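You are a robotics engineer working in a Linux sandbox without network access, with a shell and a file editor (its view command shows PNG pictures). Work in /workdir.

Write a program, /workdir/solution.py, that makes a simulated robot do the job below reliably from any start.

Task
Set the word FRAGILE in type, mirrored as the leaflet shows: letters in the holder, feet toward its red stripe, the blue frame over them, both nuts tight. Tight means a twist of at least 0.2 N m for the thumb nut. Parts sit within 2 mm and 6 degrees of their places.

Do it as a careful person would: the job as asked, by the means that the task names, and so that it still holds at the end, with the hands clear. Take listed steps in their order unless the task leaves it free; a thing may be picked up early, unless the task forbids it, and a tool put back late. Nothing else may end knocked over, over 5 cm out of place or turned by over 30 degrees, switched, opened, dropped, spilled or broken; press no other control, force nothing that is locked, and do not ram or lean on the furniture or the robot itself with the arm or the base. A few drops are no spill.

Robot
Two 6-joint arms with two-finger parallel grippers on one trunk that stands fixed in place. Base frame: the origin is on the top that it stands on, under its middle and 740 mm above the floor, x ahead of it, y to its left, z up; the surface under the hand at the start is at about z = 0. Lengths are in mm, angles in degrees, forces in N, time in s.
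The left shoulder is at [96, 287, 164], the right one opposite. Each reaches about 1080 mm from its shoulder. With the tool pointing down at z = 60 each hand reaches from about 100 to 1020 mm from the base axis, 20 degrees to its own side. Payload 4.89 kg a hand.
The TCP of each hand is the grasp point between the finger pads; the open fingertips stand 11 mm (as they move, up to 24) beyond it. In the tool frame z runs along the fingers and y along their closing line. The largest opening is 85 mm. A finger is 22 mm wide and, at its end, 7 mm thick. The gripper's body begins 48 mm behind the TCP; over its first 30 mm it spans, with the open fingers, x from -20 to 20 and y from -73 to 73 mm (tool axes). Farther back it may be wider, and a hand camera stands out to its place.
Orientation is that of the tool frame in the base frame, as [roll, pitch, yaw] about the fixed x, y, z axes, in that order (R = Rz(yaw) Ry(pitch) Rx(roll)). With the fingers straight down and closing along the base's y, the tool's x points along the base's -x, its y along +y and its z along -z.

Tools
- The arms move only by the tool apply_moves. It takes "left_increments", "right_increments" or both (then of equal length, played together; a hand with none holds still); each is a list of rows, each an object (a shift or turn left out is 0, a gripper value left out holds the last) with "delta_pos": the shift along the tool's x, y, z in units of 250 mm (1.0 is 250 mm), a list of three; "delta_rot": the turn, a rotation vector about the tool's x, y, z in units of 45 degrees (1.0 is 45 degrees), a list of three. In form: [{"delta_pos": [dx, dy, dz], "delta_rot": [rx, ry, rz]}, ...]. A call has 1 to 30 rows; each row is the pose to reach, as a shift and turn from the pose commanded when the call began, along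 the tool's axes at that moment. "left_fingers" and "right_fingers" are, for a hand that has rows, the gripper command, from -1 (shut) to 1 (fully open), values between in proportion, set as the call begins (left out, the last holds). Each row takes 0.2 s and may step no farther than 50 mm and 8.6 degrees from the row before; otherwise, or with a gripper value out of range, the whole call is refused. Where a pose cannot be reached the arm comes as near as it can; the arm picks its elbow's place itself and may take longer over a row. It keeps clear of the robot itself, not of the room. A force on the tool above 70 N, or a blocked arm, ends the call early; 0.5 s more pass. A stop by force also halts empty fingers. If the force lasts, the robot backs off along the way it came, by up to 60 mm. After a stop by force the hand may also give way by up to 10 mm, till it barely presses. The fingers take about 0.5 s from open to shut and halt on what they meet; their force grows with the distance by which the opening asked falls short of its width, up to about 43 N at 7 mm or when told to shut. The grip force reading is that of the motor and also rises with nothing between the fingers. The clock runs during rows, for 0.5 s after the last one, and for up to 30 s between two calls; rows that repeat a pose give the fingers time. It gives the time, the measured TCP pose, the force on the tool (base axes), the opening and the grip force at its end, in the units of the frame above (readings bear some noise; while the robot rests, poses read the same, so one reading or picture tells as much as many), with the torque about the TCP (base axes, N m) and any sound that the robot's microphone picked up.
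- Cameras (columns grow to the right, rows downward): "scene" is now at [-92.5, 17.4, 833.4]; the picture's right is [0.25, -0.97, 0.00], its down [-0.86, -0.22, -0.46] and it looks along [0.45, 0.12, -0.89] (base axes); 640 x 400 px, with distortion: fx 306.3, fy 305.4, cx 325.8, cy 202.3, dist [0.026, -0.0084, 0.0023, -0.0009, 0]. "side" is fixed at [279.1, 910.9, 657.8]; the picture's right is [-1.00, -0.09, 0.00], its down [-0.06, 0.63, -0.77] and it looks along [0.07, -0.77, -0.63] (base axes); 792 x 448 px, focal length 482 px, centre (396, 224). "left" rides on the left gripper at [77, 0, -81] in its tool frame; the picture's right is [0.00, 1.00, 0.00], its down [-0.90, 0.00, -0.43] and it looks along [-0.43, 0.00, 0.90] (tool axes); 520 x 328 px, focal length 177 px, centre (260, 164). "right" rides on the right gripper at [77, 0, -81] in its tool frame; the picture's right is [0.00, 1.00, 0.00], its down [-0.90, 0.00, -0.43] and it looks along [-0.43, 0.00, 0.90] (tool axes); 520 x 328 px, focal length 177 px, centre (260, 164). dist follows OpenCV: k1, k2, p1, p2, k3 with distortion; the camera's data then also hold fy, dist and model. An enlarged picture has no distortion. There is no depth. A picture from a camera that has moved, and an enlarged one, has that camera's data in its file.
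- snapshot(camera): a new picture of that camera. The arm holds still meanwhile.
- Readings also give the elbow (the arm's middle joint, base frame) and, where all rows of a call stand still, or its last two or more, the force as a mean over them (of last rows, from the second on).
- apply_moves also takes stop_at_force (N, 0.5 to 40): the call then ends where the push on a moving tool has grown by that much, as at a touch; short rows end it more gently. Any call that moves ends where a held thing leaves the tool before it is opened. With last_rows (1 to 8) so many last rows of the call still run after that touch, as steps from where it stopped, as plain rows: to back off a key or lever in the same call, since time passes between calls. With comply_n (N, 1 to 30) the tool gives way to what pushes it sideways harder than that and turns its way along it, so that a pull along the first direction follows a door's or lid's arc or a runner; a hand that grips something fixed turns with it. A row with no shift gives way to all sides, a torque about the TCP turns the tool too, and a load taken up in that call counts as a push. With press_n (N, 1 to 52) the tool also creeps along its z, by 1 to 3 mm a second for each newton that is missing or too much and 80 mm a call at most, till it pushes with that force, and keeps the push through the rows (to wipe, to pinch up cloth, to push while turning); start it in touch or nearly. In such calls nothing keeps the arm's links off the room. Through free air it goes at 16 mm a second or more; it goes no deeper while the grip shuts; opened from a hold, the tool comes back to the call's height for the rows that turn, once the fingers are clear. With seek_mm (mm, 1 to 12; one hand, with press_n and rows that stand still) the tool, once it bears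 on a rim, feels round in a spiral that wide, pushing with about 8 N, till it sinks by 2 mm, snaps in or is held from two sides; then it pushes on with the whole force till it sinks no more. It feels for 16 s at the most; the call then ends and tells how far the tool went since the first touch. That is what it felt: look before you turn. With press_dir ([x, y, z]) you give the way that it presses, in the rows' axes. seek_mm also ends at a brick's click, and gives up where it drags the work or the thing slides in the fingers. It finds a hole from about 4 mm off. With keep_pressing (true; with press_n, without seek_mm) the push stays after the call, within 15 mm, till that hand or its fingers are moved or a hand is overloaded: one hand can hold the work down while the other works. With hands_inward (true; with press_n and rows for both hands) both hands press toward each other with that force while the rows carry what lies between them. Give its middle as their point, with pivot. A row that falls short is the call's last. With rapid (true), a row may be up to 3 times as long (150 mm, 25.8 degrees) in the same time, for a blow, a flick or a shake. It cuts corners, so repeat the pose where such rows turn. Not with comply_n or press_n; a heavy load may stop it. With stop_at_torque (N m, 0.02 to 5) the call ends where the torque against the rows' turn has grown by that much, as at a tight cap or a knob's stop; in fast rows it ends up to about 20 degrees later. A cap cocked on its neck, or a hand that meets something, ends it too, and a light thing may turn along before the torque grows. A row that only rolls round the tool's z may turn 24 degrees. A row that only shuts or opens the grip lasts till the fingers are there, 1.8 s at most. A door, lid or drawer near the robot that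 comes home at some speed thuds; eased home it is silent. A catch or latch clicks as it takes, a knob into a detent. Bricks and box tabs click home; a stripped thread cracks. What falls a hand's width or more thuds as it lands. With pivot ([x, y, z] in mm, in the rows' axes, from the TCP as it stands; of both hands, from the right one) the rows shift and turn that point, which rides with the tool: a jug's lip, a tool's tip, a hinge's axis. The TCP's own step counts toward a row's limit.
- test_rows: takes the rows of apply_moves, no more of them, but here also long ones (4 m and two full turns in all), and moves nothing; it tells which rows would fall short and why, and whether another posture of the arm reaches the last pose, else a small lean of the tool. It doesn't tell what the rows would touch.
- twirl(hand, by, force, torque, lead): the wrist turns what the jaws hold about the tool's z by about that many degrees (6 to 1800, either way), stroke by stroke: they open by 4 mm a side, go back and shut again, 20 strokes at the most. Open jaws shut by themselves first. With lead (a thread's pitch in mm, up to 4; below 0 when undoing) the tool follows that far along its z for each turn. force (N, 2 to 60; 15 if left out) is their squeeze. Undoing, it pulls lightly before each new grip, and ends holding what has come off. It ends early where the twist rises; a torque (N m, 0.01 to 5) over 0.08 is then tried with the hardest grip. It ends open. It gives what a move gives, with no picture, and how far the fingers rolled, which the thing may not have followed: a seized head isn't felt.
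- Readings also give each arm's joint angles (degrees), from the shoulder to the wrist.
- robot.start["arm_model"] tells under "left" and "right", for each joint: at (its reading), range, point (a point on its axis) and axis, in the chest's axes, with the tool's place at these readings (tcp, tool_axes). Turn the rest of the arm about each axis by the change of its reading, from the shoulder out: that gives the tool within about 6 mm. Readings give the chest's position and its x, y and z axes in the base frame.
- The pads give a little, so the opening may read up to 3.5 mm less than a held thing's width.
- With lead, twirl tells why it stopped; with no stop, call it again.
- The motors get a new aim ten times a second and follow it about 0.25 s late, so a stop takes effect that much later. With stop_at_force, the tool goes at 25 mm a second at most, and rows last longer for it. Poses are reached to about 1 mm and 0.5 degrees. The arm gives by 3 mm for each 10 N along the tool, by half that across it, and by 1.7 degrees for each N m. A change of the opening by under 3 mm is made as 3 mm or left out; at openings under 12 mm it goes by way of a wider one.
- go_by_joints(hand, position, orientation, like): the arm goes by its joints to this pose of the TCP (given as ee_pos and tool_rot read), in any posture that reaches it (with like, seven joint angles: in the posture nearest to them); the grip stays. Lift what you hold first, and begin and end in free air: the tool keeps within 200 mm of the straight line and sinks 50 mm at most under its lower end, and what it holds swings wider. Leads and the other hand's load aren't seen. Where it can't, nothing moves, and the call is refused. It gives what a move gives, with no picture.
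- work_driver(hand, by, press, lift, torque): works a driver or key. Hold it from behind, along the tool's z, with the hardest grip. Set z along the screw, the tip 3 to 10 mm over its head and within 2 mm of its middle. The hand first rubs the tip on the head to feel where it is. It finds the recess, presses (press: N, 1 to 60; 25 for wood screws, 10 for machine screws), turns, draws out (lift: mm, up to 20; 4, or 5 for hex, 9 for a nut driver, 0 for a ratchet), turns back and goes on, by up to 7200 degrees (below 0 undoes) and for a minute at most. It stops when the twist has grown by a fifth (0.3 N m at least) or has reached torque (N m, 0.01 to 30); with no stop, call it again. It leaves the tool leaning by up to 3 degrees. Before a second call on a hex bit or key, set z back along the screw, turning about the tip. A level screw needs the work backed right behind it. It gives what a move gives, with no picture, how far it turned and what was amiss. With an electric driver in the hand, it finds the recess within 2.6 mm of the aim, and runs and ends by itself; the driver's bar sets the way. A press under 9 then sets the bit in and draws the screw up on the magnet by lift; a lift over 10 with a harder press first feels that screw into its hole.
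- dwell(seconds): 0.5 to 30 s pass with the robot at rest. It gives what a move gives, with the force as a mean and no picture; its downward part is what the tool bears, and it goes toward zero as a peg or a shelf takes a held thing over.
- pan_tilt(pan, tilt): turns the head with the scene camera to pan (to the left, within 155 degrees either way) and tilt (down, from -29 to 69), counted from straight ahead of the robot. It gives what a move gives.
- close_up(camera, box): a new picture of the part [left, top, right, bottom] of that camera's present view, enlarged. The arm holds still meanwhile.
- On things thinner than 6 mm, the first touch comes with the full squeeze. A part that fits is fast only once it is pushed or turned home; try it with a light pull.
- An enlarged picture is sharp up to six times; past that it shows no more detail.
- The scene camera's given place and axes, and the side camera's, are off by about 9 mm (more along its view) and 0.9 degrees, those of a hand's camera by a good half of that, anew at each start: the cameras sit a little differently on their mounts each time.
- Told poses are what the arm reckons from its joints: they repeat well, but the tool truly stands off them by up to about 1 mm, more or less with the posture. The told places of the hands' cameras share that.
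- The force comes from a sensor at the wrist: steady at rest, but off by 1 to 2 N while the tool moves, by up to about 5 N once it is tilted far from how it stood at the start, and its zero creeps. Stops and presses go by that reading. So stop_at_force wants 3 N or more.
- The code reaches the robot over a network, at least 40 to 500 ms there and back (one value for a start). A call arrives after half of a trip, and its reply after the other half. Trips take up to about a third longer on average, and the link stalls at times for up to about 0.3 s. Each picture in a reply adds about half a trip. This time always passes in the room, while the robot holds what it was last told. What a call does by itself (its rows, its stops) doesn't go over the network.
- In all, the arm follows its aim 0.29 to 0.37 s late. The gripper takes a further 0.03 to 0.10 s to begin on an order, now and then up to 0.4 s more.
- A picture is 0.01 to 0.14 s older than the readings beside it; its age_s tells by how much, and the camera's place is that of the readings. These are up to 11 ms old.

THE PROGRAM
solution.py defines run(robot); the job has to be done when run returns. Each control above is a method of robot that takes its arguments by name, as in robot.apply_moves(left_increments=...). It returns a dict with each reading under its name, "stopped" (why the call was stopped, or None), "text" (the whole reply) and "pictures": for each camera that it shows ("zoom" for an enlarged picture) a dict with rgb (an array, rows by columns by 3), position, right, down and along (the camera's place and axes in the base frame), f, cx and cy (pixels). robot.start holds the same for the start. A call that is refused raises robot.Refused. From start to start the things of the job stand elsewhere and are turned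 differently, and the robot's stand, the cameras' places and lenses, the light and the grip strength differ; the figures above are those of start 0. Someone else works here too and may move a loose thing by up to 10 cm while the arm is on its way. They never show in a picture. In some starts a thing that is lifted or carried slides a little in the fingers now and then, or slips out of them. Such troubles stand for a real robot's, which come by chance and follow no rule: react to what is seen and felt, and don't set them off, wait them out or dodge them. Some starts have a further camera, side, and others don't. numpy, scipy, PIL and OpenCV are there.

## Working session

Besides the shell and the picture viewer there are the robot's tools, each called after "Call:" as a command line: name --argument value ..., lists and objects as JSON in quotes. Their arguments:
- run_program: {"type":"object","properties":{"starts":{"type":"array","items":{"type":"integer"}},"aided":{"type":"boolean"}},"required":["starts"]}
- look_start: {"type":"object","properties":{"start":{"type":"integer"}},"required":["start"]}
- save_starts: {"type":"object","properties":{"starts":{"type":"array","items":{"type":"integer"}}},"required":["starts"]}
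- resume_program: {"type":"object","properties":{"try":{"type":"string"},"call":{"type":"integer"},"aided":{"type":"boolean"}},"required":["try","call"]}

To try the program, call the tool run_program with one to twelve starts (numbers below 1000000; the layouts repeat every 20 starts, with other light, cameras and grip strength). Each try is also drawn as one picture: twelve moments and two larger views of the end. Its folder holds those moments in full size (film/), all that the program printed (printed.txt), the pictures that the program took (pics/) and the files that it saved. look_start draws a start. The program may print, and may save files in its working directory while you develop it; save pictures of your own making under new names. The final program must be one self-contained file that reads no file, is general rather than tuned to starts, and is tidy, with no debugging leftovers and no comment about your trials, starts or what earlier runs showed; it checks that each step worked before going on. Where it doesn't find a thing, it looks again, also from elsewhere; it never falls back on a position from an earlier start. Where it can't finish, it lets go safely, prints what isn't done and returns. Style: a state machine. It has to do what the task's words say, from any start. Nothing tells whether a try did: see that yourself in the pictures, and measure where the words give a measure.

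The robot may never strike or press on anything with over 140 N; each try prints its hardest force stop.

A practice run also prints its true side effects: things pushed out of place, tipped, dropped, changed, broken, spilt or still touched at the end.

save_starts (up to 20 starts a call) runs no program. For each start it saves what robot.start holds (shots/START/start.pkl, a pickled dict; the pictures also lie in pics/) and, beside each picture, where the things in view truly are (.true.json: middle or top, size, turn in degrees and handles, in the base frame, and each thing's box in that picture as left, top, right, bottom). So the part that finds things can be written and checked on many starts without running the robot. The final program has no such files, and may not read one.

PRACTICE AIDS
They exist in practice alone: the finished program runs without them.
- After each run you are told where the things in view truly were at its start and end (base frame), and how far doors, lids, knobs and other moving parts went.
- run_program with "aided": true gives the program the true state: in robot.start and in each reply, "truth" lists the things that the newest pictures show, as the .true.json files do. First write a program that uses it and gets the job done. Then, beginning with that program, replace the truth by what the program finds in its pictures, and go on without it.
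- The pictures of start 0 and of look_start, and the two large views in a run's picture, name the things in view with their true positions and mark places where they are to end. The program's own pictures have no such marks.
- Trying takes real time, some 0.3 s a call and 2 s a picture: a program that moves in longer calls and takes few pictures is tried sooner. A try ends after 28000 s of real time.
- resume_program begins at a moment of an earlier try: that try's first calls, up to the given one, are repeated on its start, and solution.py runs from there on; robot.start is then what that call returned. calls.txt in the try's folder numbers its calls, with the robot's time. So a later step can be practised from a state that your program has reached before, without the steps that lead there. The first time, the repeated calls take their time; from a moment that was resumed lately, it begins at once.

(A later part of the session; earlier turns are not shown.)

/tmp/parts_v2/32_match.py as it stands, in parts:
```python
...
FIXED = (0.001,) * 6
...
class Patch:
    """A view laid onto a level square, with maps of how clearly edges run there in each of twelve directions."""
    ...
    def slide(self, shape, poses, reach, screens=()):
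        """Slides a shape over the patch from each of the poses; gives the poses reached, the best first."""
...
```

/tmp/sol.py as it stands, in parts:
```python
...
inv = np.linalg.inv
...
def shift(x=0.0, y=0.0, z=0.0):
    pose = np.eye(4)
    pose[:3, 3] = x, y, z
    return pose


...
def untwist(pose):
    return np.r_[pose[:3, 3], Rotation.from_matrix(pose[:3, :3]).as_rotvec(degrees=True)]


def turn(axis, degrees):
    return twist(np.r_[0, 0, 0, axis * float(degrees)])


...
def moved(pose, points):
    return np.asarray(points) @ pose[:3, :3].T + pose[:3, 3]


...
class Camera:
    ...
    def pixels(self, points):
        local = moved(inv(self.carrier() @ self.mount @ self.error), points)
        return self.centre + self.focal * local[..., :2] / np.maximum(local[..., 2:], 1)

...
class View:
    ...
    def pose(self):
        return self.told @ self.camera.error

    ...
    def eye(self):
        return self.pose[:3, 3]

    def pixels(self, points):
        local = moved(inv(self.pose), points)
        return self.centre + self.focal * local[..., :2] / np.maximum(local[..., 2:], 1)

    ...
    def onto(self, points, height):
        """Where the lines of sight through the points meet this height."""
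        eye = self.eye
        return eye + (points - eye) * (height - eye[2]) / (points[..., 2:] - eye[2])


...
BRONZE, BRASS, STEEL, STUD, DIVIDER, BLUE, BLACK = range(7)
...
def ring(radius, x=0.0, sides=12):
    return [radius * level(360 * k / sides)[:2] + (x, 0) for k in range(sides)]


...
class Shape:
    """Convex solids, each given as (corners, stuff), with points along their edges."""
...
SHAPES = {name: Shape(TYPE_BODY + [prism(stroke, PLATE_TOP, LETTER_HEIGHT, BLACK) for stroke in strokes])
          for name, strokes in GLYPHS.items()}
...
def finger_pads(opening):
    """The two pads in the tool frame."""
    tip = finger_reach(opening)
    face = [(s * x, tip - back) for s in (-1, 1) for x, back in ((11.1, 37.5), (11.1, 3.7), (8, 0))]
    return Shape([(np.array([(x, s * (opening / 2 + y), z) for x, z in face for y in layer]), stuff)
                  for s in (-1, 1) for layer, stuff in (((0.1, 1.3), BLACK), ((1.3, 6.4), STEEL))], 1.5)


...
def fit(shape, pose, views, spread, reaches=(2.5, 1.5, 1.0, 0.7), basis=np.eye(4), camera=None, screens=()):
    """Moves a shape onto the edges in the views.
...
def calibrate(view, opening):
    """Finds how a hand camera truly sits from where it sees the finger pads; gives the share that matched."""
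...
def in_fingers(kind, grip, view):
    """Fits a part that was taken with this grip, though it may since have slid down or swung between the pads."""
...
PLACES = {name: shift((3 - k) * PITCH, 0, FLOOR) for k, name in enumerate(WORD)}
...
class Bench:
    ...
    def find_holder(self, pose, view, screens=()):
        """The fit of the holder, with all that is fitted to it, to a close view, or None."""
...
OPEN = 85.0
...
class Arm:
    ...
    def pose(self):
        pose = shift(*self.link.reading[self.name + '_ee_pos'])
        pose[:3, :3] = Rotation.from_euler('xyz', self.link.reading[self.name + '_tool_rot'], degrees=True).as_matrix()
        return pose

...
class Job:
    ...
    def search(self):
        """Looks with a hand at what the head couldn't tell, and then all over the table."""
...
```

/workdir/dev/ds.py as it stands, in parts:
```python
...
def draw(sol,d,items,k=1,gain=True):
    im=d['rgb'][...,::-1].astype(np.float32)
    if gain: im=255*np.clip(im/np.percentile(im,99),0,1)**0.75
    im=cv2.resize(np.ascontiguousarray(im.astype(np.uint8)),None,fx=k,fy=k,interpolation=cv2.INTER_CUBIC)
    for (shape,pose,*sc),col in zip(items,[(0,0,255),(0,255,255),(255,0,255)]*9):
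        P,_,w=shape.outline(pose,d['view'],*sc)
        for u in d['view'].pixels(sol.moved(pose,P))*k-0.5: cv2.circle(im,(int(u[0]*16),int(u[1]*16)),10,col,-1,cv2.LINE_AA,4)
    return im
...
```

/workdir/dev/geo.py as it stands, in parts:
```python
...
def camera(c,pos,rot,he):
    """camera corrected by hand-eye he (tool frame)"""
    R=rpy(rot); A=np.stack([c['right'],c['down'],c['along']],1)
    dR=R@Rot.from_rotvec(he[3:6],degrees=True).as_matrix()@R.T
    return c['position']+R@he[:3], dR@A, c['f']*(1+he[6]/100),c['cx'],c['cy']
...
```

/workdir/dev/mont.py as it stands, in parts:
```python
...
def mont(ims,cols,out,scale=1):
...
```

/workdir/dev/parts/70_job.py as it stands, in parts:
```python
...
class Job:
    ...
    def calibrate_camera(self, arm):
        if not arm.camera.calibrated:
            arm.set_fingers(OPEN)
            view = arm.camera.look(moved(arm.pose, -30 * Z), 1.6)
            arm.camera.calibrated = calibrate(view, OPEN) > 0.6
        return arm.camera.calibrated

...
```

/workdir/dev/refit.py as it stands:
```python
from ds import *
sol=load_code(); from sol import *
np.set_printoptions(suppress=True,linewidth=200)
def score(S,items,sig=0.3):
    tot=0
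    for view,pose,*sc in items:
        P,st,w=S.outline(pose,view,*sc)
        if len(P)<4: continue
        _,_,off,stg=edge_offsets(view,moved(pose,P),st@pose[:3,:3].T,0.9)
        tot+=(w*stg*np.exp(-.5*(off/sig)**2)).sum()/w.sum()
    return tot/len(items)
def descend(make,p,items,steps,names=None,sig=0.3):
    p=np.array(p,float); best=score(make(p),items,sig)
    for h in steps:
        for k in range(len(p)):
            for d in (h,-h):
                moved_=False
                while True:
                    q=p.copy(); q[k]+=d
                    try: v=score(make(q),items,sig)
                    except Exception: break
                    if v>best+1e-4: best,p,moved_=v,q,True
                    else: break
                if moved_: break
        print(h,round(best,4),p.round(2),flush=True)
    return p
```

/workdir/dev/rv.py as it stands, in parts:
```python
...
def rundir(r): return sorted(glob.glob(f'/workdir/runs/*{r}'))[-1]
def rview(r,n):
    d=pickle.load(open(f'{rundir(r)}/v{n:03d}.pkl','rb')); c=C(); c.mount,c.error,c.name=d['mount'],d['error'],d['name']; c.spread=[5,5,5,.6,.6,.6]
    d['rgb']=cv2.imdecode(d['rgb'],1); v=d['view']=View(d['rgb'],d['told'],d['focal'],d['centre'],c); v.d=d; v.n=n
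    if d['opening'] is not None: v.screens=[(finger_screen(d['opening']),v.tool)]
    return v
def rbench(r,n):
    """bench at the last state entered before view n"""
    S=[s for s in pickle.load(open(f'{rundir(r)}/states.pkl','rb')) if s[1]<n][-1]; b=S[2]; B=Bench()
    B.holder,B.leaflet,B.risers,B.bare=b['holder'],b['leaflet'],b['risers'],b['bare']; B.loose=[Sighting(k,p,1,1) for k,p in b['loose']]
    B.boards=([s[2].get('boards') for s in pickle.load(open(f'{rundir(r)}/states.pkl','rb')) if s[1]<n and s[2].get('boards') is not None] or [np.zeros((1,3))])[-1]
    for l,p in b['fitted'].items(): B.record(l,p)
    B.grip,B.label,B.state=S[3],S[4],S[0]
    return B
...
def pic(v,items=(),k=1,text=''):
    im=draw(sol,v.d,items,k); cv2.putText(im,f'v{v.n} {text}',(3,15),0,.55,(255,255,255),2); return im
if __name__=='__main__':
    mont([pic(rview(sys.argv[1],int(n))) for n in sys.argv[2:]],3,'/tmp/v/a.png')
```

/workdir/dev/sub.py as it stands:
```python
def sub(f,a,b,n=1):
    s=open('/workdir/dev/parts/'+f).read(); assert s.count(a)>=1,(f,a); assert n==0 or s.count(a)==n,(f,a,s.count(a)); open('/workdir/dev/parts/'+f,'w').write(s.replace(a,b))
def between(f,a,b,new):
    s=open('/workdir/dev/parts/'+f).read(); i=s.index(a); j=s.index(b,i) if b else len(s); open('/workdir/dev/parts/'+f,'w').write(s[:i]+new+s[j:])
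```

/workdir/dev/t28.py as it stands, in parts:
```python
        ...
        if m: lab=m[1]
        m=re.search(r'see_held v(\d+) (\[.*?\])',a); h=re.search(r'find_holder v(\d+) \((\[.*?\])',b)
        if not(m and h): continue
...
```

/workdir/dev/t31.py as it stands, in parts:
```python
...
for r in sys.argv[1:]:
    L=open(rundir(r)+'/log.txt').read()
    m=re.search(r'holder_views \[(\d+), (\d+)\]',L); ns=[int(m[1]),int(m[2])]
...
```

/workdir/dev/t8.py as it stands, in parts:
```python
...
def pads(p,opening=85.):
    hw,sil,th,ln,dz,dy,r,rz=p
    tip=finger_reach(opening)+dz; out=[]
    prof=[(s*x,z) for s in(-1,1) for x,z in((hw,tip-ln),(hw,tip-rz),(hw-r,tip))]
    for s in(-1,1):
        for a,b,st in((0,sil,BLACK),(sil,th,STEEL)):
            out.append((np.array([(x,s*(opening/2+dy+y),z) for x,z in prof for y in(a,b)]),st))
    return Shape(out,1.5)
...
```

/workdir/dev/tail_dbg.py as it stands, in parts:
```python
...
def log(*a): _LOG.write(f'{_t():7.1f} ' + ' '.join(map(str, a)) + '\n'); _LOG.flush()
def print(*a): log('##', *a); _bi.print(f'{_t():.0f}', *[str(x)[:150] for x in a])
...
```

```bash
cd /workdir/dev; cat > t33.py <<'E'
from rv import *
import re
STUDS=Shape([(np.array([(*spot,z) for radius,z in ((3,31),(3,39),(2.1,40)) for spot in ring(radius,0,12)]),STUD)],0.8)
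ims=[]
for r in sys.argv[1:]:
    L=open(rundir(r)+'/log.txt').read().splitlines(); lab=None
    for i,l in enumerate(L):
        m=re.search(r'ALIGN (\w+ nut)',l)
        if m: lab=m.group(1)
        elif re.search(r'\d [A-Z_]{4,} ',l): lab=None
        m=re.search(r'find_holder v(\d+) \(',l)
        if m and lab and 'INSERT' in L[i+1]:
            n=int(m.group(1)); v=rview(r,n); B=rbench(r,n)
            h=in_fingers('nut',B.grip,v).pose
            f=B.find_holder(B.holder,v,[(SHAPES['nut'],h)])
            s=PLACES[lab][0,3]
            st=f.pose@shift(s)
            out=[]
            for z in (None,0):
                s0=st if z is None else shift(*(v.onto(moved(st,36*Z),36)-moved(st,36*Z)))@st
                g=fit(STUDS,s0,[v],(3,3,.01,.01,.01,.01),(2.5,1.5,1,.7),screens=[(SHAPES['nut'],h)])
                out.append(g)
            touch=[x for x in L[i+1:i+5] if 'feel True' in x]
            at=re.search(r'at \[([^\]]*)\]',touch[0]).group(1).split(',')[:3] if touch else None
            ok='retry' not in ''.join(L[i+1:i+7]) and 'stops' not in ''.join(L[i+1:i+7])
            T=v.tool
            print(r[-3:],n,lab[:3],'fit',moved(st,40*Z).round(1),f'sh {f.share:.2f}','stud-fit (tool axes)',((moved(out[0].pose,40*Z)-moved(st,40*Z))@T[:3,:3]).round(1)[:2],f'{out[0].share:.2f}','z0',((moved(out[1].pose,40*Z)-moved(st,40*Z))@T[:3,:3]).round(1)[:2],'OK' if ok else 'MISS',at and at[2])
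            u=v.pixels(moved(st,36*Z)); im=draw(sol,v.d,[(STUDS,st),(STUDS,out[0].pose)],8)
            im=cv2.getRectSubPix(im,(260,260),tuple(map(float,u*8))); cv2.putText(im,f'{r[-3:]} {n} {ok}',(3,15),0,.5,(255,255,255),2); ims.append(im)
mont(ims,7,'/tmp/v/a.png')
E
rm -f /tmp/v/a.png; OMP_NUM_THREADS=1 python t33.py 024_start172 024_start162 024_start165 024_start170 024_start173 024_start175 019_start160 019_start163 019_start164 019_start169
```

```text
172 111 fir fit [367.3 -97.3  39.7] sh 0.66 stud-fit (tool axes) [ 0.3 -0.6] 0.82 z0 [ 0.4 -0.6] OK  64.4
172 114 sec fit [127.2 -43.9  38.8] sh 0.50 stud-fit (tool axes) [ 0.8 -1. ] 0.84 z0 [ 1.4 -1.1] MISS  64.7
172 116 sec fit [127.7 -42.   37.6] sh 0.54 stud-fit (tool axes) [ 0.5 -1.4] 0.84 z0 [ 1.8 -1.5] MISS  67.9
172 117 sec fit [127.5 -42.2  37.8] sh 0.54 stud-fit (tool axes) [ 0.7 -1.4] 0.86 z0 [ 1.9 -1.5] MISS  67.8
172 118 sec fit [127.3 -42.2  38.1] sh 0.55 stud-fit (tool axes) [ 0.8 -1.3] 0.89 z0 [ 1.8 -1.4] MISS  67.7
172 144 sec fit [127.1 -43.   39.4] sh 0.53 stud-fit (tool axes) [ 0.6 -1. ] 0.74 z0 [ 1. -1.] MISS  67.2
172 145 sec fit [127.1 -43.2  39.5] sh 0.59 stud-fit (tool axes) [ 0.7 -1. ] 0.88 z0 [ 0.9 -1. ] MISS  66.7
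172 146 sec fit [127.  -43.1  39.5] sh 0.55 stud-fit (tool axes) [ 0.7 -1. ] 0.74 z0 [ 1. -1.] MISS  67.3
172 147 sec fit [127.  -43.   39.7] sh 0.55 stud-fit (tool axes) [ 0.7 -1. ] 0.78 z0 [ 0.9 -1. ] MISS  67.0
172 173 sec fit [126.8 -43.3  39.6] sh 0.53 stud-fit (tool axes) [ 0.7 -0.8] 0.82 z0 [ 0.9 -0.8] MISS  66.9
172 174 sec fit [126.9 -43.2  39.9] sh 0.53 stud-fit (tool axes) [ 0.5 -1. ] 0.86 z0 [ 0.6 -1. ] MISS  67.6
172 175 sec fit [126.8 -43.4  40.2] sh 0.57 stud-fit (tool axes) [ 0.8 -0.9] 0.84 z0 [ 0.7 -0.9] OK  65.0
162 89 fir fit [ 298.5 -106.6   40.5] sh 0.72 stud-fit (tool axes) [ 0.1 -0.3] 0.88 z0 [-0.2 -0.3] OK  64.3
162 197 sec fit [292.9 139.4  40.8] sh 0.76 stud-fit (tool axes) [ 0.2 -0. ] 0.88 z0 [-0.2  0. ] OK  68.2
165 89 fir fit [354.8 -66.   40.1] sh 0.73 stud-fit (tool axes) [-0.4  0. ] 0.90 z0 [-0.5  0. ] OK  64.5
165 96 sec fit [328.6 178.9  40.8] sh 0.81 stud-fit (tool axes) [0.2 0.3] 0.85 z0 [-0.2  0.3] OK  67.7
170 79 fir fit [472.2  62.1  40.6] sh 0.74 stud-fit (tool axes) [ 0.3 -0.4] 0.66 z0 [-0.  -0.4] OK  64.5
170 82 sec fit [227.4  40.1  40.3] sh 0.64 stud-fit (tool axes) [-0.1  0.2] 0.89 z0 [-0.3  0.1] OK  68.4
173 115 fir fit [292.5 -44.7  39.4] sh 0.80 stud-fit (tool axes) [ 0.4 -0.1] 0.67 z0 [ 0.7 -0.1] OK  64.0
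175 89 sec fit [ 261.5 -141.    39.6] sh 0.67 stud-fit (tool axes) [0.4 0.4] 0.91 z0 [0.6 0.4] OK  64.3
175 92 fir fit [405.4  58.9  38.5] sh 0.69 stud-fit (tool axes) [-1. -0.] 0.96 z0 [-0.1  0. ] OK  68.8
```

View /tmp/v/a.png

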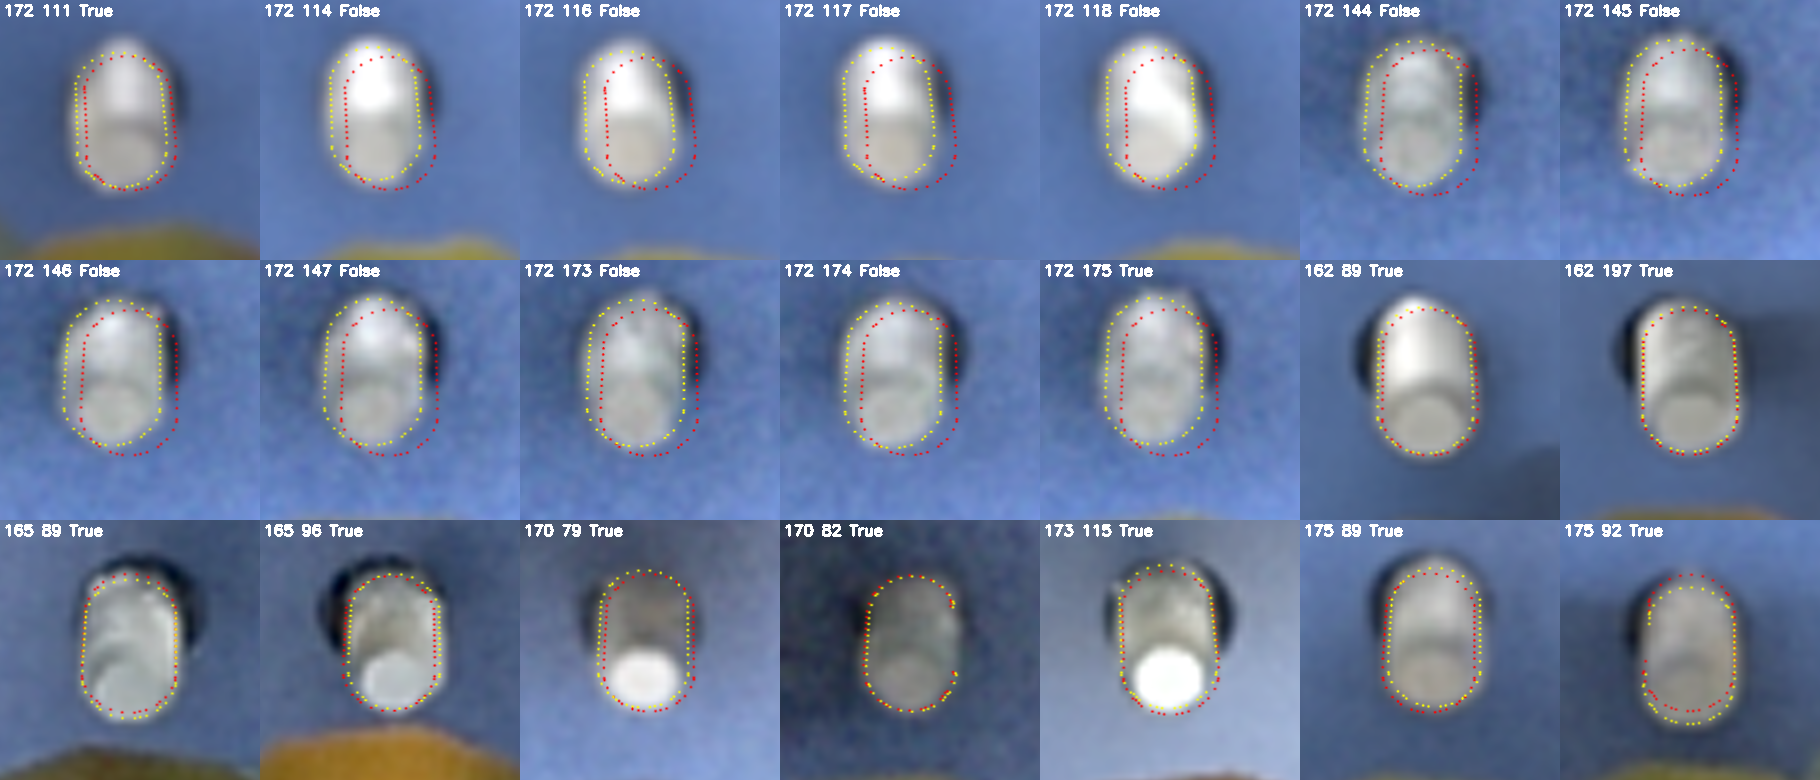

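```bash
cd /workdir/dev; grep -h calibrate /workdir/runs/0{17,18,19,24}_start*/log.txt | sed 's/  */ /g' | awk '{print}' | sort -k4,4 | head -60; cat > t34.py <<'E'
from rv import *
ims=[]
for r,n in (('024_start161',13),('024_start161',26),('024_start161',27)):
    v=rview(r,n); print(calibrate(v,85.), untwist(v.camera.error).round(2))
    ims.append(pic(v,[(finger_pads(85.),np.eye(4))],2))
mont(ims,2,'/tmp/v/a.png')
E
rm -f /tmp/v/a.png; OMP_NUM_THREADS=1 python t34.py
```

```text
 190.7 calibrate v26 0.53 [ 4.64 11.41 13.15 -0.07 -0.81 -1.36] [0.3s]
 49.9 calibrate v13 0.64 [-0.41 2. 20.96 0.29 -0.5 -0.51] [0.3s]
 42.0 calibrate v21 0.78 [ -2.75 6.52 -13.08 -0.04 0.17 -0.19] [0.2s]
 314.4 calibrate v60 0.80 [ 2.1 -2.48 -3.2 0.14 0.14 -0.55] [0.3s]
 232.3 calibrate v48 0.81 [ 2.72 0.53 0.8 0.25 0.55 -0.27] [0.2s]
 37.8 calibrate v21 0.83 [ 0.39 5.25 -1.21 -0.21 0.16 -0.43] [0.3s]
 51.5 calibrate v21 0.86 [ 4.75 3.74 -9.41 -0.2 0.16 0.18] [0.3s]
 313.8 calibrate v69 0.88 [-6.1 -0.73 -8.11 0.28 -0.05 0.08] [0.3s]
 402.9 calibrate v75 0.90 [ 2.01 -1.46 -3.92 0.24 0.84 -0.15] [0.2s]
 50.1 calibrate v21 0.90 [ -0.95 1.27 -11.48 -0.13 -0.23 0.35] [0.3s]
 34.9 calibrate v21 0.91 [-4.47 1.61 2.88 0.04 -0.13 0.16] [0.3s]
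 36.9 calibrate v21 0.91 [-4.58 -8.49 -4.5 0.13 0.43 -0.05] [0.3s]
 42.3 calibrate v21 0.91 [ 2.61 -0.63 0.86 -0.06 0.01 0.05] [0.2s]
 234.8 calibrate v49 0.92 [-4.01 -2.65 1.45 0.42 0.09 -0.01] [0.2s]
 37.9 calibrate v21 0.92 [-3.49 -4.36 -0.21 0.27 -0.25 -0.1 ] [0.3s]
 38.1 calibrate v21 0.92 [ 0.79 -5.54 8.94 0.3 -0.13 0.37] [0.3s]
 54.4 calibrate v21 0.92 [-2.24 -3.94 2.12 0.25 -0.59 -0.64] [0.3s]
 186.6 calibrate v32 0.93 [-2.53 0.38 -0.45 -0.11 -0.22 -0.06] [0.2s]
 195.3 calibrate v27 0.93 [ 2.54 8.94 12.38 0.19 0.16 0.18] [0.2s]
 280.2 calibrate v44 0.93 [1.28 4.12 1.41 0.31 0.16 0.58] [0.2s]
 295.8 calibrate v71 0.93 [-3.2 -5.15 8.59 -0.2 0.03 0.17] [0.2s]
 33.0 calibrate v21 0.93 [-0.62 2.43 13.22 -0.03 -0.26 0.24] [0.2s]
 38.6 calibrate v13 0.93 [-0.68 -0.76 1.47 -0.35 0.38 0.35] [0.2s]
 382.0 calibrate v101 0.93 [-1.41 -3.02 6.73 0.22 -0.23 0.13] [0.2s]
 208.7 calibrate v45 0.94 [-1.37 -1.86 6.86 0.08 0.08 0.14] [0.3s]
 303.9 calibrate v54 0.94 [ 4.33 -3.44 -6.43 0.08 -0.39 -0.09] [0.3s]
 43.8 calibrate v17 0.94 [-3.24 -0.98 10.52 -0.03 0.04 0.26] [0.2s]
 45.9 calibrate v21 0.94 [ 1.67 3.89 7.29 -0.08 -0. 0.1 ] [0.3s]
 479.1 calibrate v90 0.94 [-1.21 2.96 7.28 0.32 -0.33 0.32] [0.2s]
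 216.1 calibrate v41 0.95 [-1.01 0.78 0.99 -0.05 0.22 0.25] [0.3s]
 39.1 calibrate v21 0.95 [ 2.05 -1.66 3.94 0.28 -0.42 0.02] [0.3s]
 39.5 calibrate v21 0.95 [ 2.05 -0.22 2.44 0.31 0.16 -0.02] [0.3s]
 48.5 calibrate v21 0.95 [-1.92 -2.04 3.08 0.28 0.11 0.12] [0.3s]
 278.1 calibrate v46 0.96 [-1.6 -1.43 0.27 0.07 -0.05 0.06] [0.2s]
0.6359263802024842 [-0.41  2.   20.96  0.29 -0.5  -0.51]
0.5341136195233802 [ 4.64 11.41 13.15 -0.07 -0.81 -1.36]
0.9255546573534829 [ 2.54  8.94 12.38  0.19  0.16  0.18]
```

View /tmp/v/a.png

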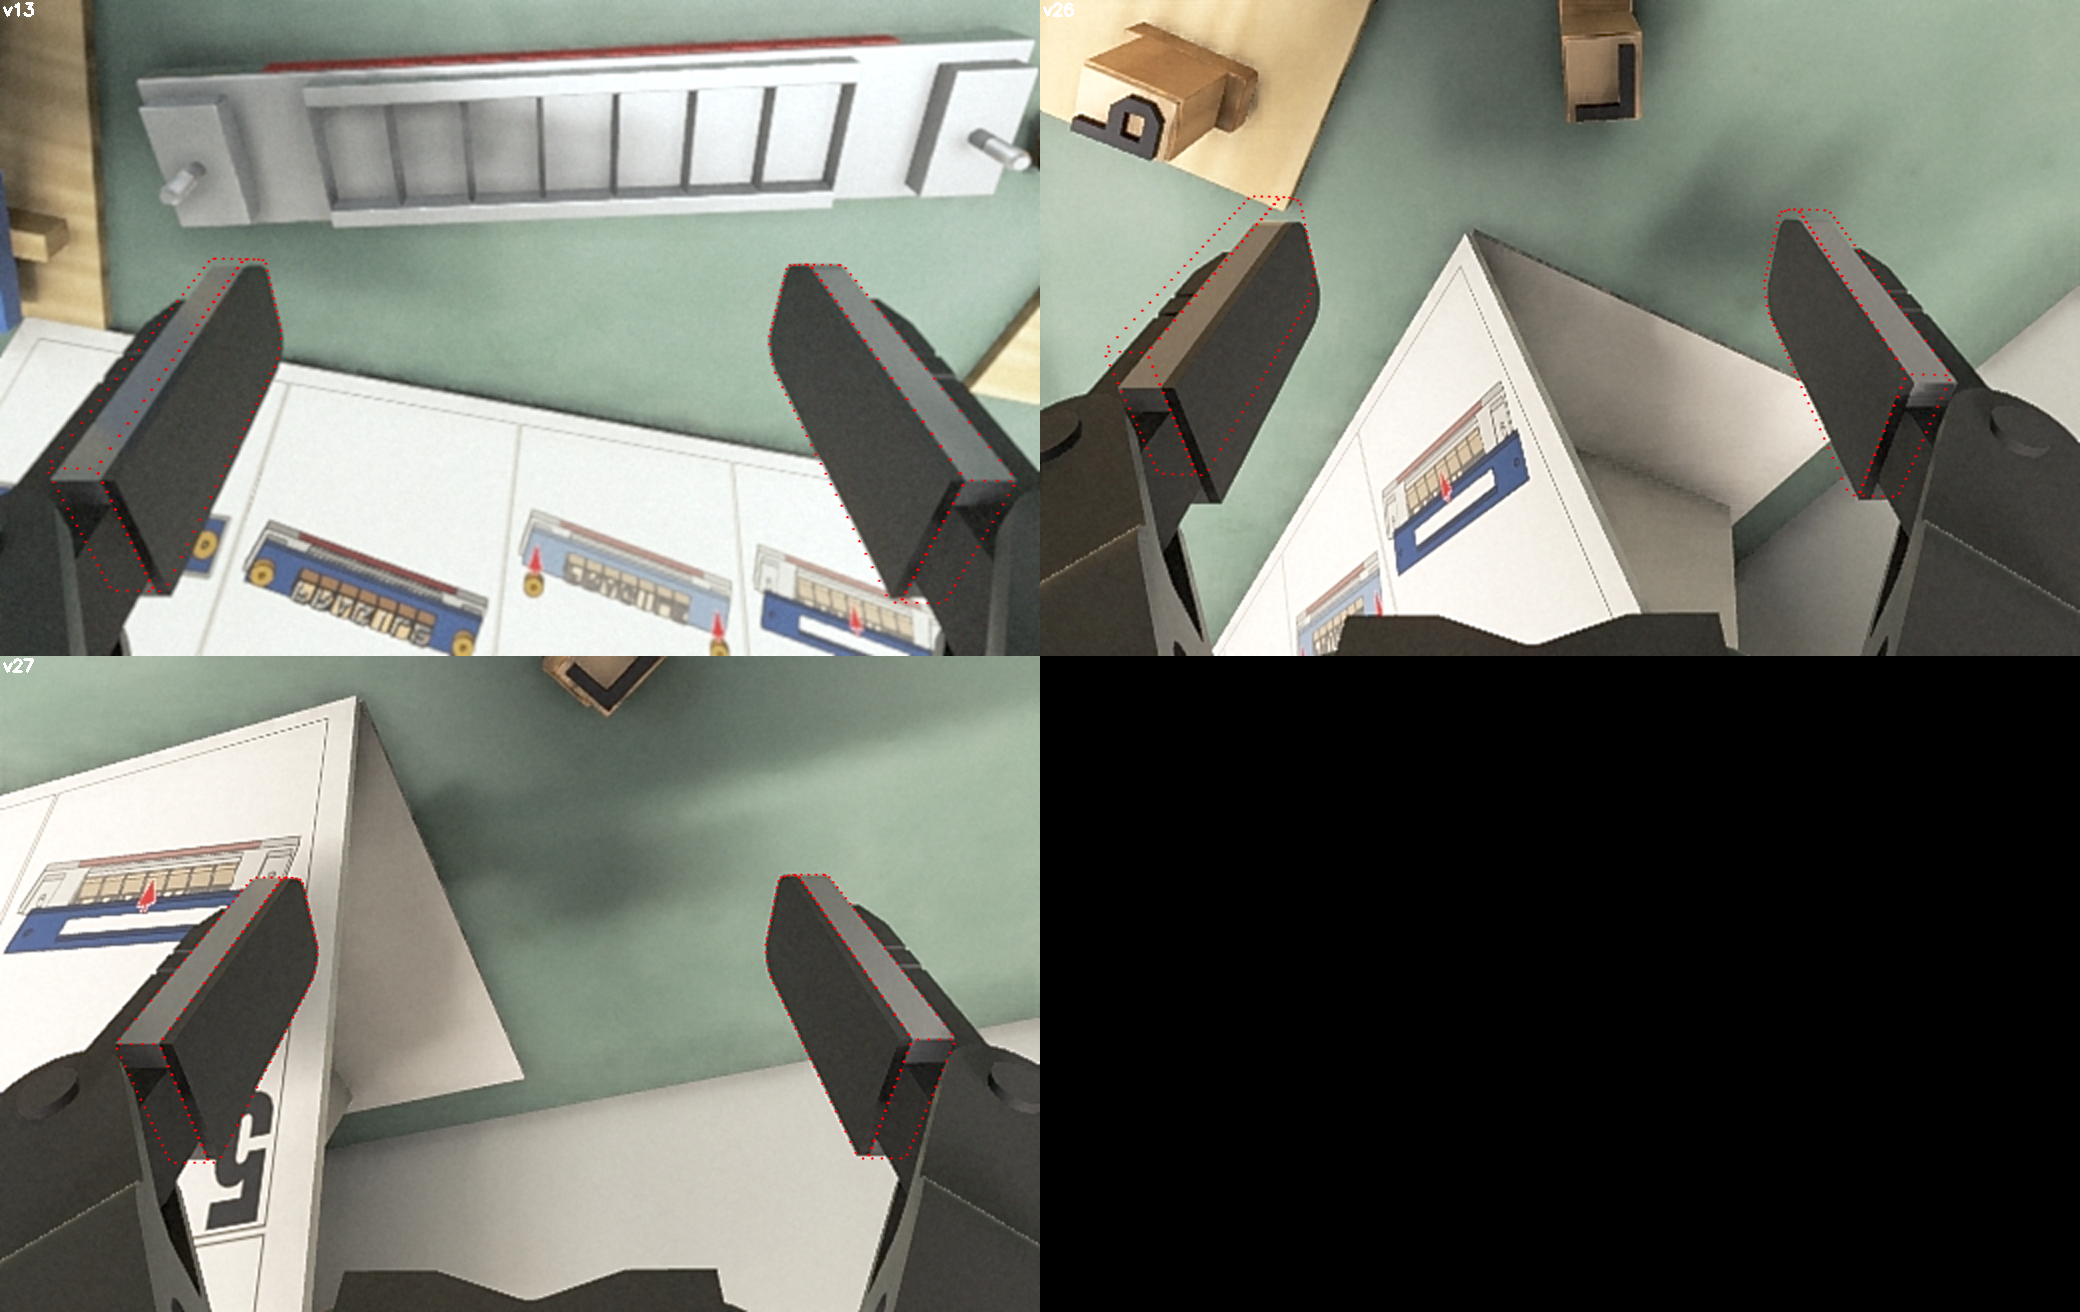

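```bash
cd /workdir/dev; cp -r parts /tmp/parts_v3; cat sub.py; python - <<'E'
from sub import *
between('32_match.py','    poses = [shift(z=z) @ turn(Z, roll) for z in range(-20, 21, 2)','def stripe_redness','''    poses = [shift(z=z) @ turn(Z, roll) for z in range(-30, 31, 2) for roll in (-1, 0, 1)]
    results = []
    for pose in Patch(view, pads.middle, 100, 2).slide(pads, poses, 28)[:12]:
        camera.error = inv(pose @ camera.mount) @ camera.mount
        found = fit(pads, np.eye(4), [view], FIXED, (2.5, 2, 1.5, 1.5, 1, 1, 0.7, 0.5), camera=camera)
        results.append((found.share, camera.error))
    share, camera.error = max(results, key=lambda result: result[0])
    return share


''')
E
sed -n '/^def calibrate/,/^def stripe/p' parts/32_match.py
cat > t34.py <<'E'
from rv import *
import re
for f in sorted(glob.glob('/workdir/runs/0[12]*_start*/log.txt')):
    for l in open(f):
        m=re.search(r'calibrate v(\d+) (\S+) (\[.*?\])',l)
        if m:
            r=f.split('/')[-2]
            try: v=rview(r,int(m.group(1)))
            except Exception as e: continue
            t=time.time(); s=calibrate(v,85.); print(r,m.group(1),m.group(2),m.group(3),'->',round(s,2),untwist(v.camera.error).round(2),round(time.time()-t,1))
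E
OMP_NUM_THREADS=1 python t34.py
```

```text
def sub(f,a,b,n=1):
    s=open('/workdir/dev/parts/'+f).read(); assert s.count(a)>=1,(f,a); assert n==0 or s.count(a)==n,(f,a,s.count(a)); open('/workdir/dev/parts/'+f,'w').write(s.replace(a,b))
def between(f,a,b,new):
    s=open('/workdir/dev/parts/'+f).read(); i=s.index(a); j=s.index(b,i) if b else len(s); open('/workdir/dev/parts/'+f,'w').write(s[:i]+new+s[j:])
def calibrate(view, opening):
    """Finds how a hand camera truly sits from where it sees the finger pads; gives the share that matched."""
    camera, pads = view.camera, finger_pads(opening)
    view.told, view.screens, camera.error = camera.mount, [], np.eye(4)
    poses = [shift(z=z) @ turn(Z, roll) for z in range(-30, 31, 2) for roll in (-1, 0, 1)]
    results = []
    for pose in Patch(view, pads.middle, 100, 2).slide(pads, poses, 28)[:12]:
        camera.error = inv(pose @ camera.mount) @ camera.mount
        found = fit(pads, np.eye(4), [view], FIXED, (2.5, 2, 1.5, 1.5, 1, 1, 0.7, 0.5), camera=camera)
        results.append((found.share, camera.error))
    share, camera.error = max(results, key=lambda result: result[0])
    return share


def stripe_redness(pose, views):
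017_start120 21 0.92 [-3.49 -4.36 -0.21  0.27 -0.25 -0.1 ] -> 0.92 [-3.47 -4.38 -0.21  0.25 -0.26 -0.09] 0.6
017_start123 21 0.78 [ -2.75   6.52 -13.08  -0.04   0.17  -0.19] -> 0.85 [ -2.89   5.75 -11.06   0.1    0.34   0.02] 0.5
018_start140 21 0.91 [-4.58 -8.49 -4.5   0.13  0.43 -0.05] -> 0.91 [-4.59 -8.49 -4.5   0.13  0.43 -0.05] 0.5
018_start140 49 0.92 [-4.01 -2.65  1.45  0.42  0.09 -0.01] -> 0.92 [-4.01 -2.65  1.45  0.42  0.09 -0.01] 0.6
018_start141 21 0.90 [ -0.95   1.27 -11.48  -0.13  -0.23   0.35] -> 0.9 [ -0.95   1.27 -11.48  -0.13  -0.23   0.35] 0.6
018_start142 13 0.93 [-0.68 -0.76  1.47 -0.35  0.38  0.35] -> 0.93 [-0.69 -0.76  1.46 -0.35  0.38  0.35] 0.7
018_start142 32 0.93 [-2.53  0.38 -0.45 -0.11 -0.22 -0.06] -> 0.93 [-2.54  0.38 -0.45 -0.1  -0.21 -0.06] 0.7
018_start150 21 0.94 [ 1.67  3.89  7.29 -0.08 -0.    0.1 ] -> 0.94 [ 1.67  3.89  7.29 -0.08  0.    0.1 ] 0.7
018_start150 90 0.94 [-1.21  2.96  7.28  0.32 -0.33  0.32] -> 0.94 [-1.21  2.96  7.28  0.32 -0.33  0.32] 0.7
019_start160 17 0.94 [-3.24 -0.98 10.52 -0.03  0.04  0.26] -> 0.94 [-3.23 -0.98 10.52 -0.03  0.03  0.27] 0.7
019_start160 46 0.96 [-1.6  -1.43  0.27  0.07 -0.05  0.06] -> 0.96 [-1.6  -1.43  0.27  0.08 -0.05  0.06] 0.7
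019_start163 21 0.91 [ 2.61 -0.63  0.86 -0.06  0.01  0.05] -> 0.92 [ 2.63 -0.64  0.85 -0.07  0.01  0.06] 0.7
019_start163 41 0.95 [-1.01  0.78  0.99 -0.05  0.22  0.25] -> 0.95 [-1.01  0.79  0.99 -0.05  0.22  0.25] 0.7
019_start164 21 0.86 [ 4.75  3.74 -9.41 -0.2   0.16  0.18] -> 0.86 [ 4.75  3.74 -9.41 -0.2   0.16  0.18] 0.6
019_start164 44 0.93 [1.28 4.12 1.41 0.31 0.16 0.58] -> 0.93 [1.27 4.12 1.41 0.31 0.17 0.59] 0.7
019_start169 21 0.92 [ 0.79 -5.54  8.94  0.3  -0.13  0.37] -> 0.92 [ 0.79 -5.54  8.94  0.3  -0.13  0.37] 0.7
019_start169 71 0.93 [-3.2  -5.15  8.59 -0.2   0.03  0.17] -> 0.93 [-3.21 -5.15  8.59 -0.2   0.03  0.17] 0.7
024_start161 13 0.64 [-0.41  2.   20.96  0.29 -0.5  -0.51] -> 0.94 [-0.64  1.08 20.79  0.09 -0.28  0.09] 0.7
024_start161 26 0.53 [ 4.64 11.41 13.15 -0.07 -0.81 -1.36] -> 0.92 [ 2.57  8.97 12.34  0.21  0.13  0.17] 0.7
024_start161 27 0.93 [ 2.54  8.94 12.38  0.19  0.16  0.18] -> 0.93 [ 2.54  8.93 12.38  0.18  0.16  0.18] 0.6
024_start162 21 0.92 [-2.24 -3.94  2.12  0.25 -0.59 -0.64] -> 0.92 [-2.24 -3.94  2.12  0.25 -0.59 -0.63] 0.7
024_start162 60 0.80 [ 2.1  -2.48 -3.2   0.14  0.14 -0.55] -> 0.92 [ 2.77 -2.9  -2.11  0.16  0.16  0.09] 0.6
024_start165 21 0.83 [ 0.39  5.25 -1.21 -0.21  0.16 -0.43] -> 0.91 [ 1.49  4.89 -0.27 -0.18  0.02  0.4 ] 0.7
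024_start165 45 0.94 [-1.37 -1.86  6.86  0.08  0.08  0.14] -> 0.94 [-1.37 -1.86  6.86  0.08  0.08  0.14] 0.7
024_start168 21 0.95 [ 2.05 -0.22  2.44  0.31  0.16 -0.02] -> 0.95 [ 2.04 -0.22  2.44  0.31  0.17 -0.02] 0.7
024_start168 101 0.93 [-1.41 -3.02  6.73  0.22 -0.23  0.13] -> 0.93 [-1.41 -3.02  6.73  0.22 -0.23  0.13] 0.6
024_start170 21 0.93 [-0.62  2.43 13.22 -0.03 -0.26  0.24] -> 0.93 [-0.68  2.41 13.26 -0.03 -0.24  0.21] 0.7
024_start170 54 0.94 [ 4.33 -3.44 -6.43  0.08 -0.39 -0.09] -> 0.94 [ 4.34 -3.42 -6.44  0.09 -0.4  -0.09] 0.6
024_start172 21 0.95 [ 2.05 -1.66  3.94  0.28 -0.42  0.02] -> 0.95 [ 2.04 -1.65  3.94  0.29 -0.42  0.02] 0.6
024_start172 69 0.88 [-6.1  -0.73 -8.11  0.28 -0.05  0.08] -> 0.88 [-6.09 -0.74 -8.1   0.28 -0.06  0.08] 0.6
024_start173 21 0.91 [-4.47  1.61  2.88  0.04 -0.13  0.16] -> 0.91 [-4.47  1.61  2.88  0.04 -0.13  0.16] 0.6
024_start173 48 0.81 [ 2.72  0.53  0.8   0.25  0.55 -0.27] -> 0.93 [3.27 0.47 1.31 0.36 0.51 0.17] 0.6
024_start175 21 0.95 [-1.92 -2.04  3.08  0.28  0.11  0.12] -> 0.95 [-1.92 -2.04  3.08  0.28  0.11  0.12] 0.6
024_start175 75 0.90 [ 2.01 -1.46 -3.92  0.24  0.84 -0.15] -> 0.91 [ 2.01 -1.44 -3.93  0.25  0.84 -0.15] 0.6
```

```bash
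cd /workdir/dev; python - <<'E'
from sub import *
sub('32_match.py','28)[:12]','28)[:30]')
sub('70_job.py','calibrate(view, OPEN) > 0.6','calibrate(view, OPEN) > 0.72')
E
OMP_NUM_THREADS=1 python t34.py | awk '{print $1,$2,$3,$0}' | sed 's/.*\(0[12][0-9]_start[0-9]* [0-9]*\).*->/\1/' | sort -k3,3n | head -8; ./lg.sh 024_start162 1150 1330 set_f
```

```text
017_start123 21 0.85 [ -2.89   5.75 -11.06   0.1    0.34   0.02] 1.0
019_start164 21 0.86 [ 4.75  3.74 -9.41 -0.2   0.16  0.18] 1.0
024_start172 69 0.88 [-6.09 -0.74 -8.1   0.28 -0.06  0.08] 1.2
018_start141 21 0.9 [ -0.95   1.27 -11.48  -0.13  -0.23   0.35] 1.0
018_start140 21 0.91 [-4.59 -8.49 -4.5   0.13  0.43 -0.05] 1.1
024_start165 21 0.91 [ 1.49  4.89 -0.27 -0.18  0.02  0.4 ] 1.1
024_start173 21 0.91 [-4.47  1.61  2.88  0.04 -0.13  0.16] 1.1
024_start175 75 0.91 [ 2.01 -1.44 -3.93  0.25  0.84 -0.15] 1.1
 1154.6 feel False to [284.4 -320.2 32.1 90.1 171.0] at [284.7 -320.3 31.9 89.8 171.0] F [-0.2 -0.5 -0.5]
 1156.9 CARRY 
 1161.7 travel left [143.4 -289.9 94.4 71.4 150.0] True
 1161.7 SET_DOWN 
 1161.7 see_held v92 [140.4 -300.4 69.0 -29.9 4.3] sh 0.92 slid [-0. -0. -0.9] -4.1d
 1167.8 feel False to [142.9 -291.6 40.3 71.5 154.1] at [143.3 -291.0 40.7 71.6 154.1] F [-0.1 0.1 -0.7]
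 1171.2 feel True to [142.9 -291.6 20.3 71.5 154.1] at [143.0 -291.8 27.2 71.6 154.1] F [-0.1 0. 0.6]
 1174.9 CHOOSE 
 1174.9 best nut left second nut cost 2.4 w 25.1 grasp [140.2 -300.2 31.2 105.1 179.8] goal [292.0 139.3 31.0 1.5 0.0]
 1174.9 INSPECT 
 1181.1 travel left [140.5 -300.5 83.0 15.0 180.0] True
 1181.1 recognise v93 [ 140. -300. 3.] -> nut [140.6 -301.4 0.3 -9.2 0.0] sh 0.90 ev 60
 1181.1 APPROACH 
 1181.1 best nut left second nut cost 2.4 w 25.1 grasp [140.6 -301.4 31.2 5.8 180.0] goal [292.0 139.3 31.0 31.5 0.0]
 1184.8 travel left [140.7 -301.4 106.2 5.8 180.0] True
 1184.8 refit [93 94] nut [140.6 -301.4 0.3 -9.2 0.0] -> nut [140.5 -301.3 0.1 -13.4 0.0] sh 0.83 ev 58
 1184.8 best nut left second nut cost 2.4 w 25.1 grasp [140.5 -301.3 31.2 1.6 180.0] goal [292.0 139.3 31.0 31.5 0.0]
 1184.8 PICK 
 1184.8 test_rows 14 left hand would fall short: row 1 (row 1: the arm would meet the robot's body; short by 23.0 mm and 1.0 degrees; another posture of the arm reac
 1184.8 test_rows 14 left hand would fall short: row 1 (row 1: the arm would meet the robot's body; short by 23.0 mm and 1.0 degrees; another posture of the arm reac
 1191.8 feel True to [140.5 -301.3 31.2 1.6 180.0] at [140.5 -301.4 54.8 1.7 179.9] F [-0.4 -0.3 0. ]
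 1191.8 ## PICK: the fingers met something
 1191.8 RECOVER 
 1195.0 feel False to [140.4 -301.3 109.8 1.7 179.9] at [140.4 -301.1 109.7 1.7 179.9] F [-0.5 -0.5 -1. ]
 1195.0 SURVEY 
 1197.1 ## SURVEY: the left arm stopped: it fell short
 1197.1 RECOVER 
 1197.1 SURVEY 
 1215.8 TAKE_STOCK 
 1248.1 travel left [283.4 16.0 118.1 180.0 180.0] True
 1248.1 find_holder v115 ([294.9 16.0 -0.2 -88.8 0.2] 0.65) [2.0s]
 1258.5 travel left [306.2 15.5 118.1 0.0 180.0] True
 1258.5 find_holder v116 ([295.5 15.3 -0.7 -88.9 0.4] 0.66) [2.4s]
 1258.5 holder_views [115 116] [295.2 15.6 0.0 -88.9 0.0] [4.7s]
 1258.5 seated first nut [115 116] [123.0 0.0 31.3 3.5 0.3] sh 0.73
 1258.5 seated second nut [115 116] False sh 0.14
 1258.5 recognise v114 [ 138. -296. 3.] -> nut [140.4 -300.9 0.1 17.7 0.0] sh 0.87 ev 61
 1258.5 recognise v100 [380. 252. 3.] -> P [392.2 258.6 0.0 -88.4 0.0] sh 0.74 ev 141
 1258.5 recognise v100 [265. 363. 3.] -> T [270.7 375.3 0.1 -92.9 0.1] sh 0.77 ev 137
 1258.5 CHOOSE 
 1258.5 best nut left second nut cost 2.9 w 25.1 grasp [140.4 -300.9 31.2 92.7 180.0] goal [292.7 138.6 31.0 61.1 0.0]
 1258.5 INSPECT 
 1274.5 travel left [140.9 -301.3 82.2 15.0 180.0] True
 1274.5 recognise v117 [ 140. -301. 3.] -> nut [140.4 -301.1 0.2 -8.4 0.0] sh 0.86 ev 61
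 1274.5 APPROACH 
 1274.5 best nut left second nut cost 2.7 w 25.1 grasp [140.4 -301.1 31.2 96.6 180.0] goal [292.7 138.6 31.0 31.1 0.0]
 1274.5 travel left [140.4 -301.1 106.2 96.6 180.0] False
 1274.5 best nut left second nut cost 5.4 w 25.1 grasp [140.4 -301.1 31.2 6.6 180.0] goal [292.7 138.6 31.0 31.1 0.0]
 1279.1 travel left [140.4 -301.1 106.2 6.6 180.0] True
 1281.0 refit [117 118] nut [140.4 -301.1 0.2 -8.4 0.0] -> nut [140.7 -301.3 0.1 -12.7 0.0] sh 0.85 ev 60
 1281.0 best nut left second nut cost 5.4 w 25.1 grasp [140.7 -301.3 31.2 2.3 180.0] goal [292.7 138.6 31.0 31.1 0.0]
 1281.0 PICK 
 1281.0 test_rows 14 left hand would fall short: row 1 (row 1: the arm would meet the robot's body; short by 23.0 mm and 1.0 degrees; another posture of the arm reac
 1281.0 test_rows 14 left hand would fall short: row 1 (row 1: the arm would meet the robot's body; short by 23.0 mm and 1.0 degrees; another posture of the arm reac
 1288.2 feel True to [140.7 -301.3 31.2 2.3 180.0] at [140.5 -301.2 54.1 2.5 179.8] F [-0.2 -0.3 0.3]
 1288.2 ## PICK: the fingers met something
 1288.2 RECOVER 
 1291.5 feel False to [140.5 -301.4 109.1 2.5 179.8] at [141.6 -300.9 109.2 2.5 179.8] F [-1.1 -0.5 -0.4]
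 1291.5 SURVEY 
 1293.5 ## SURVEY: the left arm stopped: it fell short
 1293.5 RECOVER 
 1293.5 SURVEY 
 1310.6 TAKE_STOCK 
```

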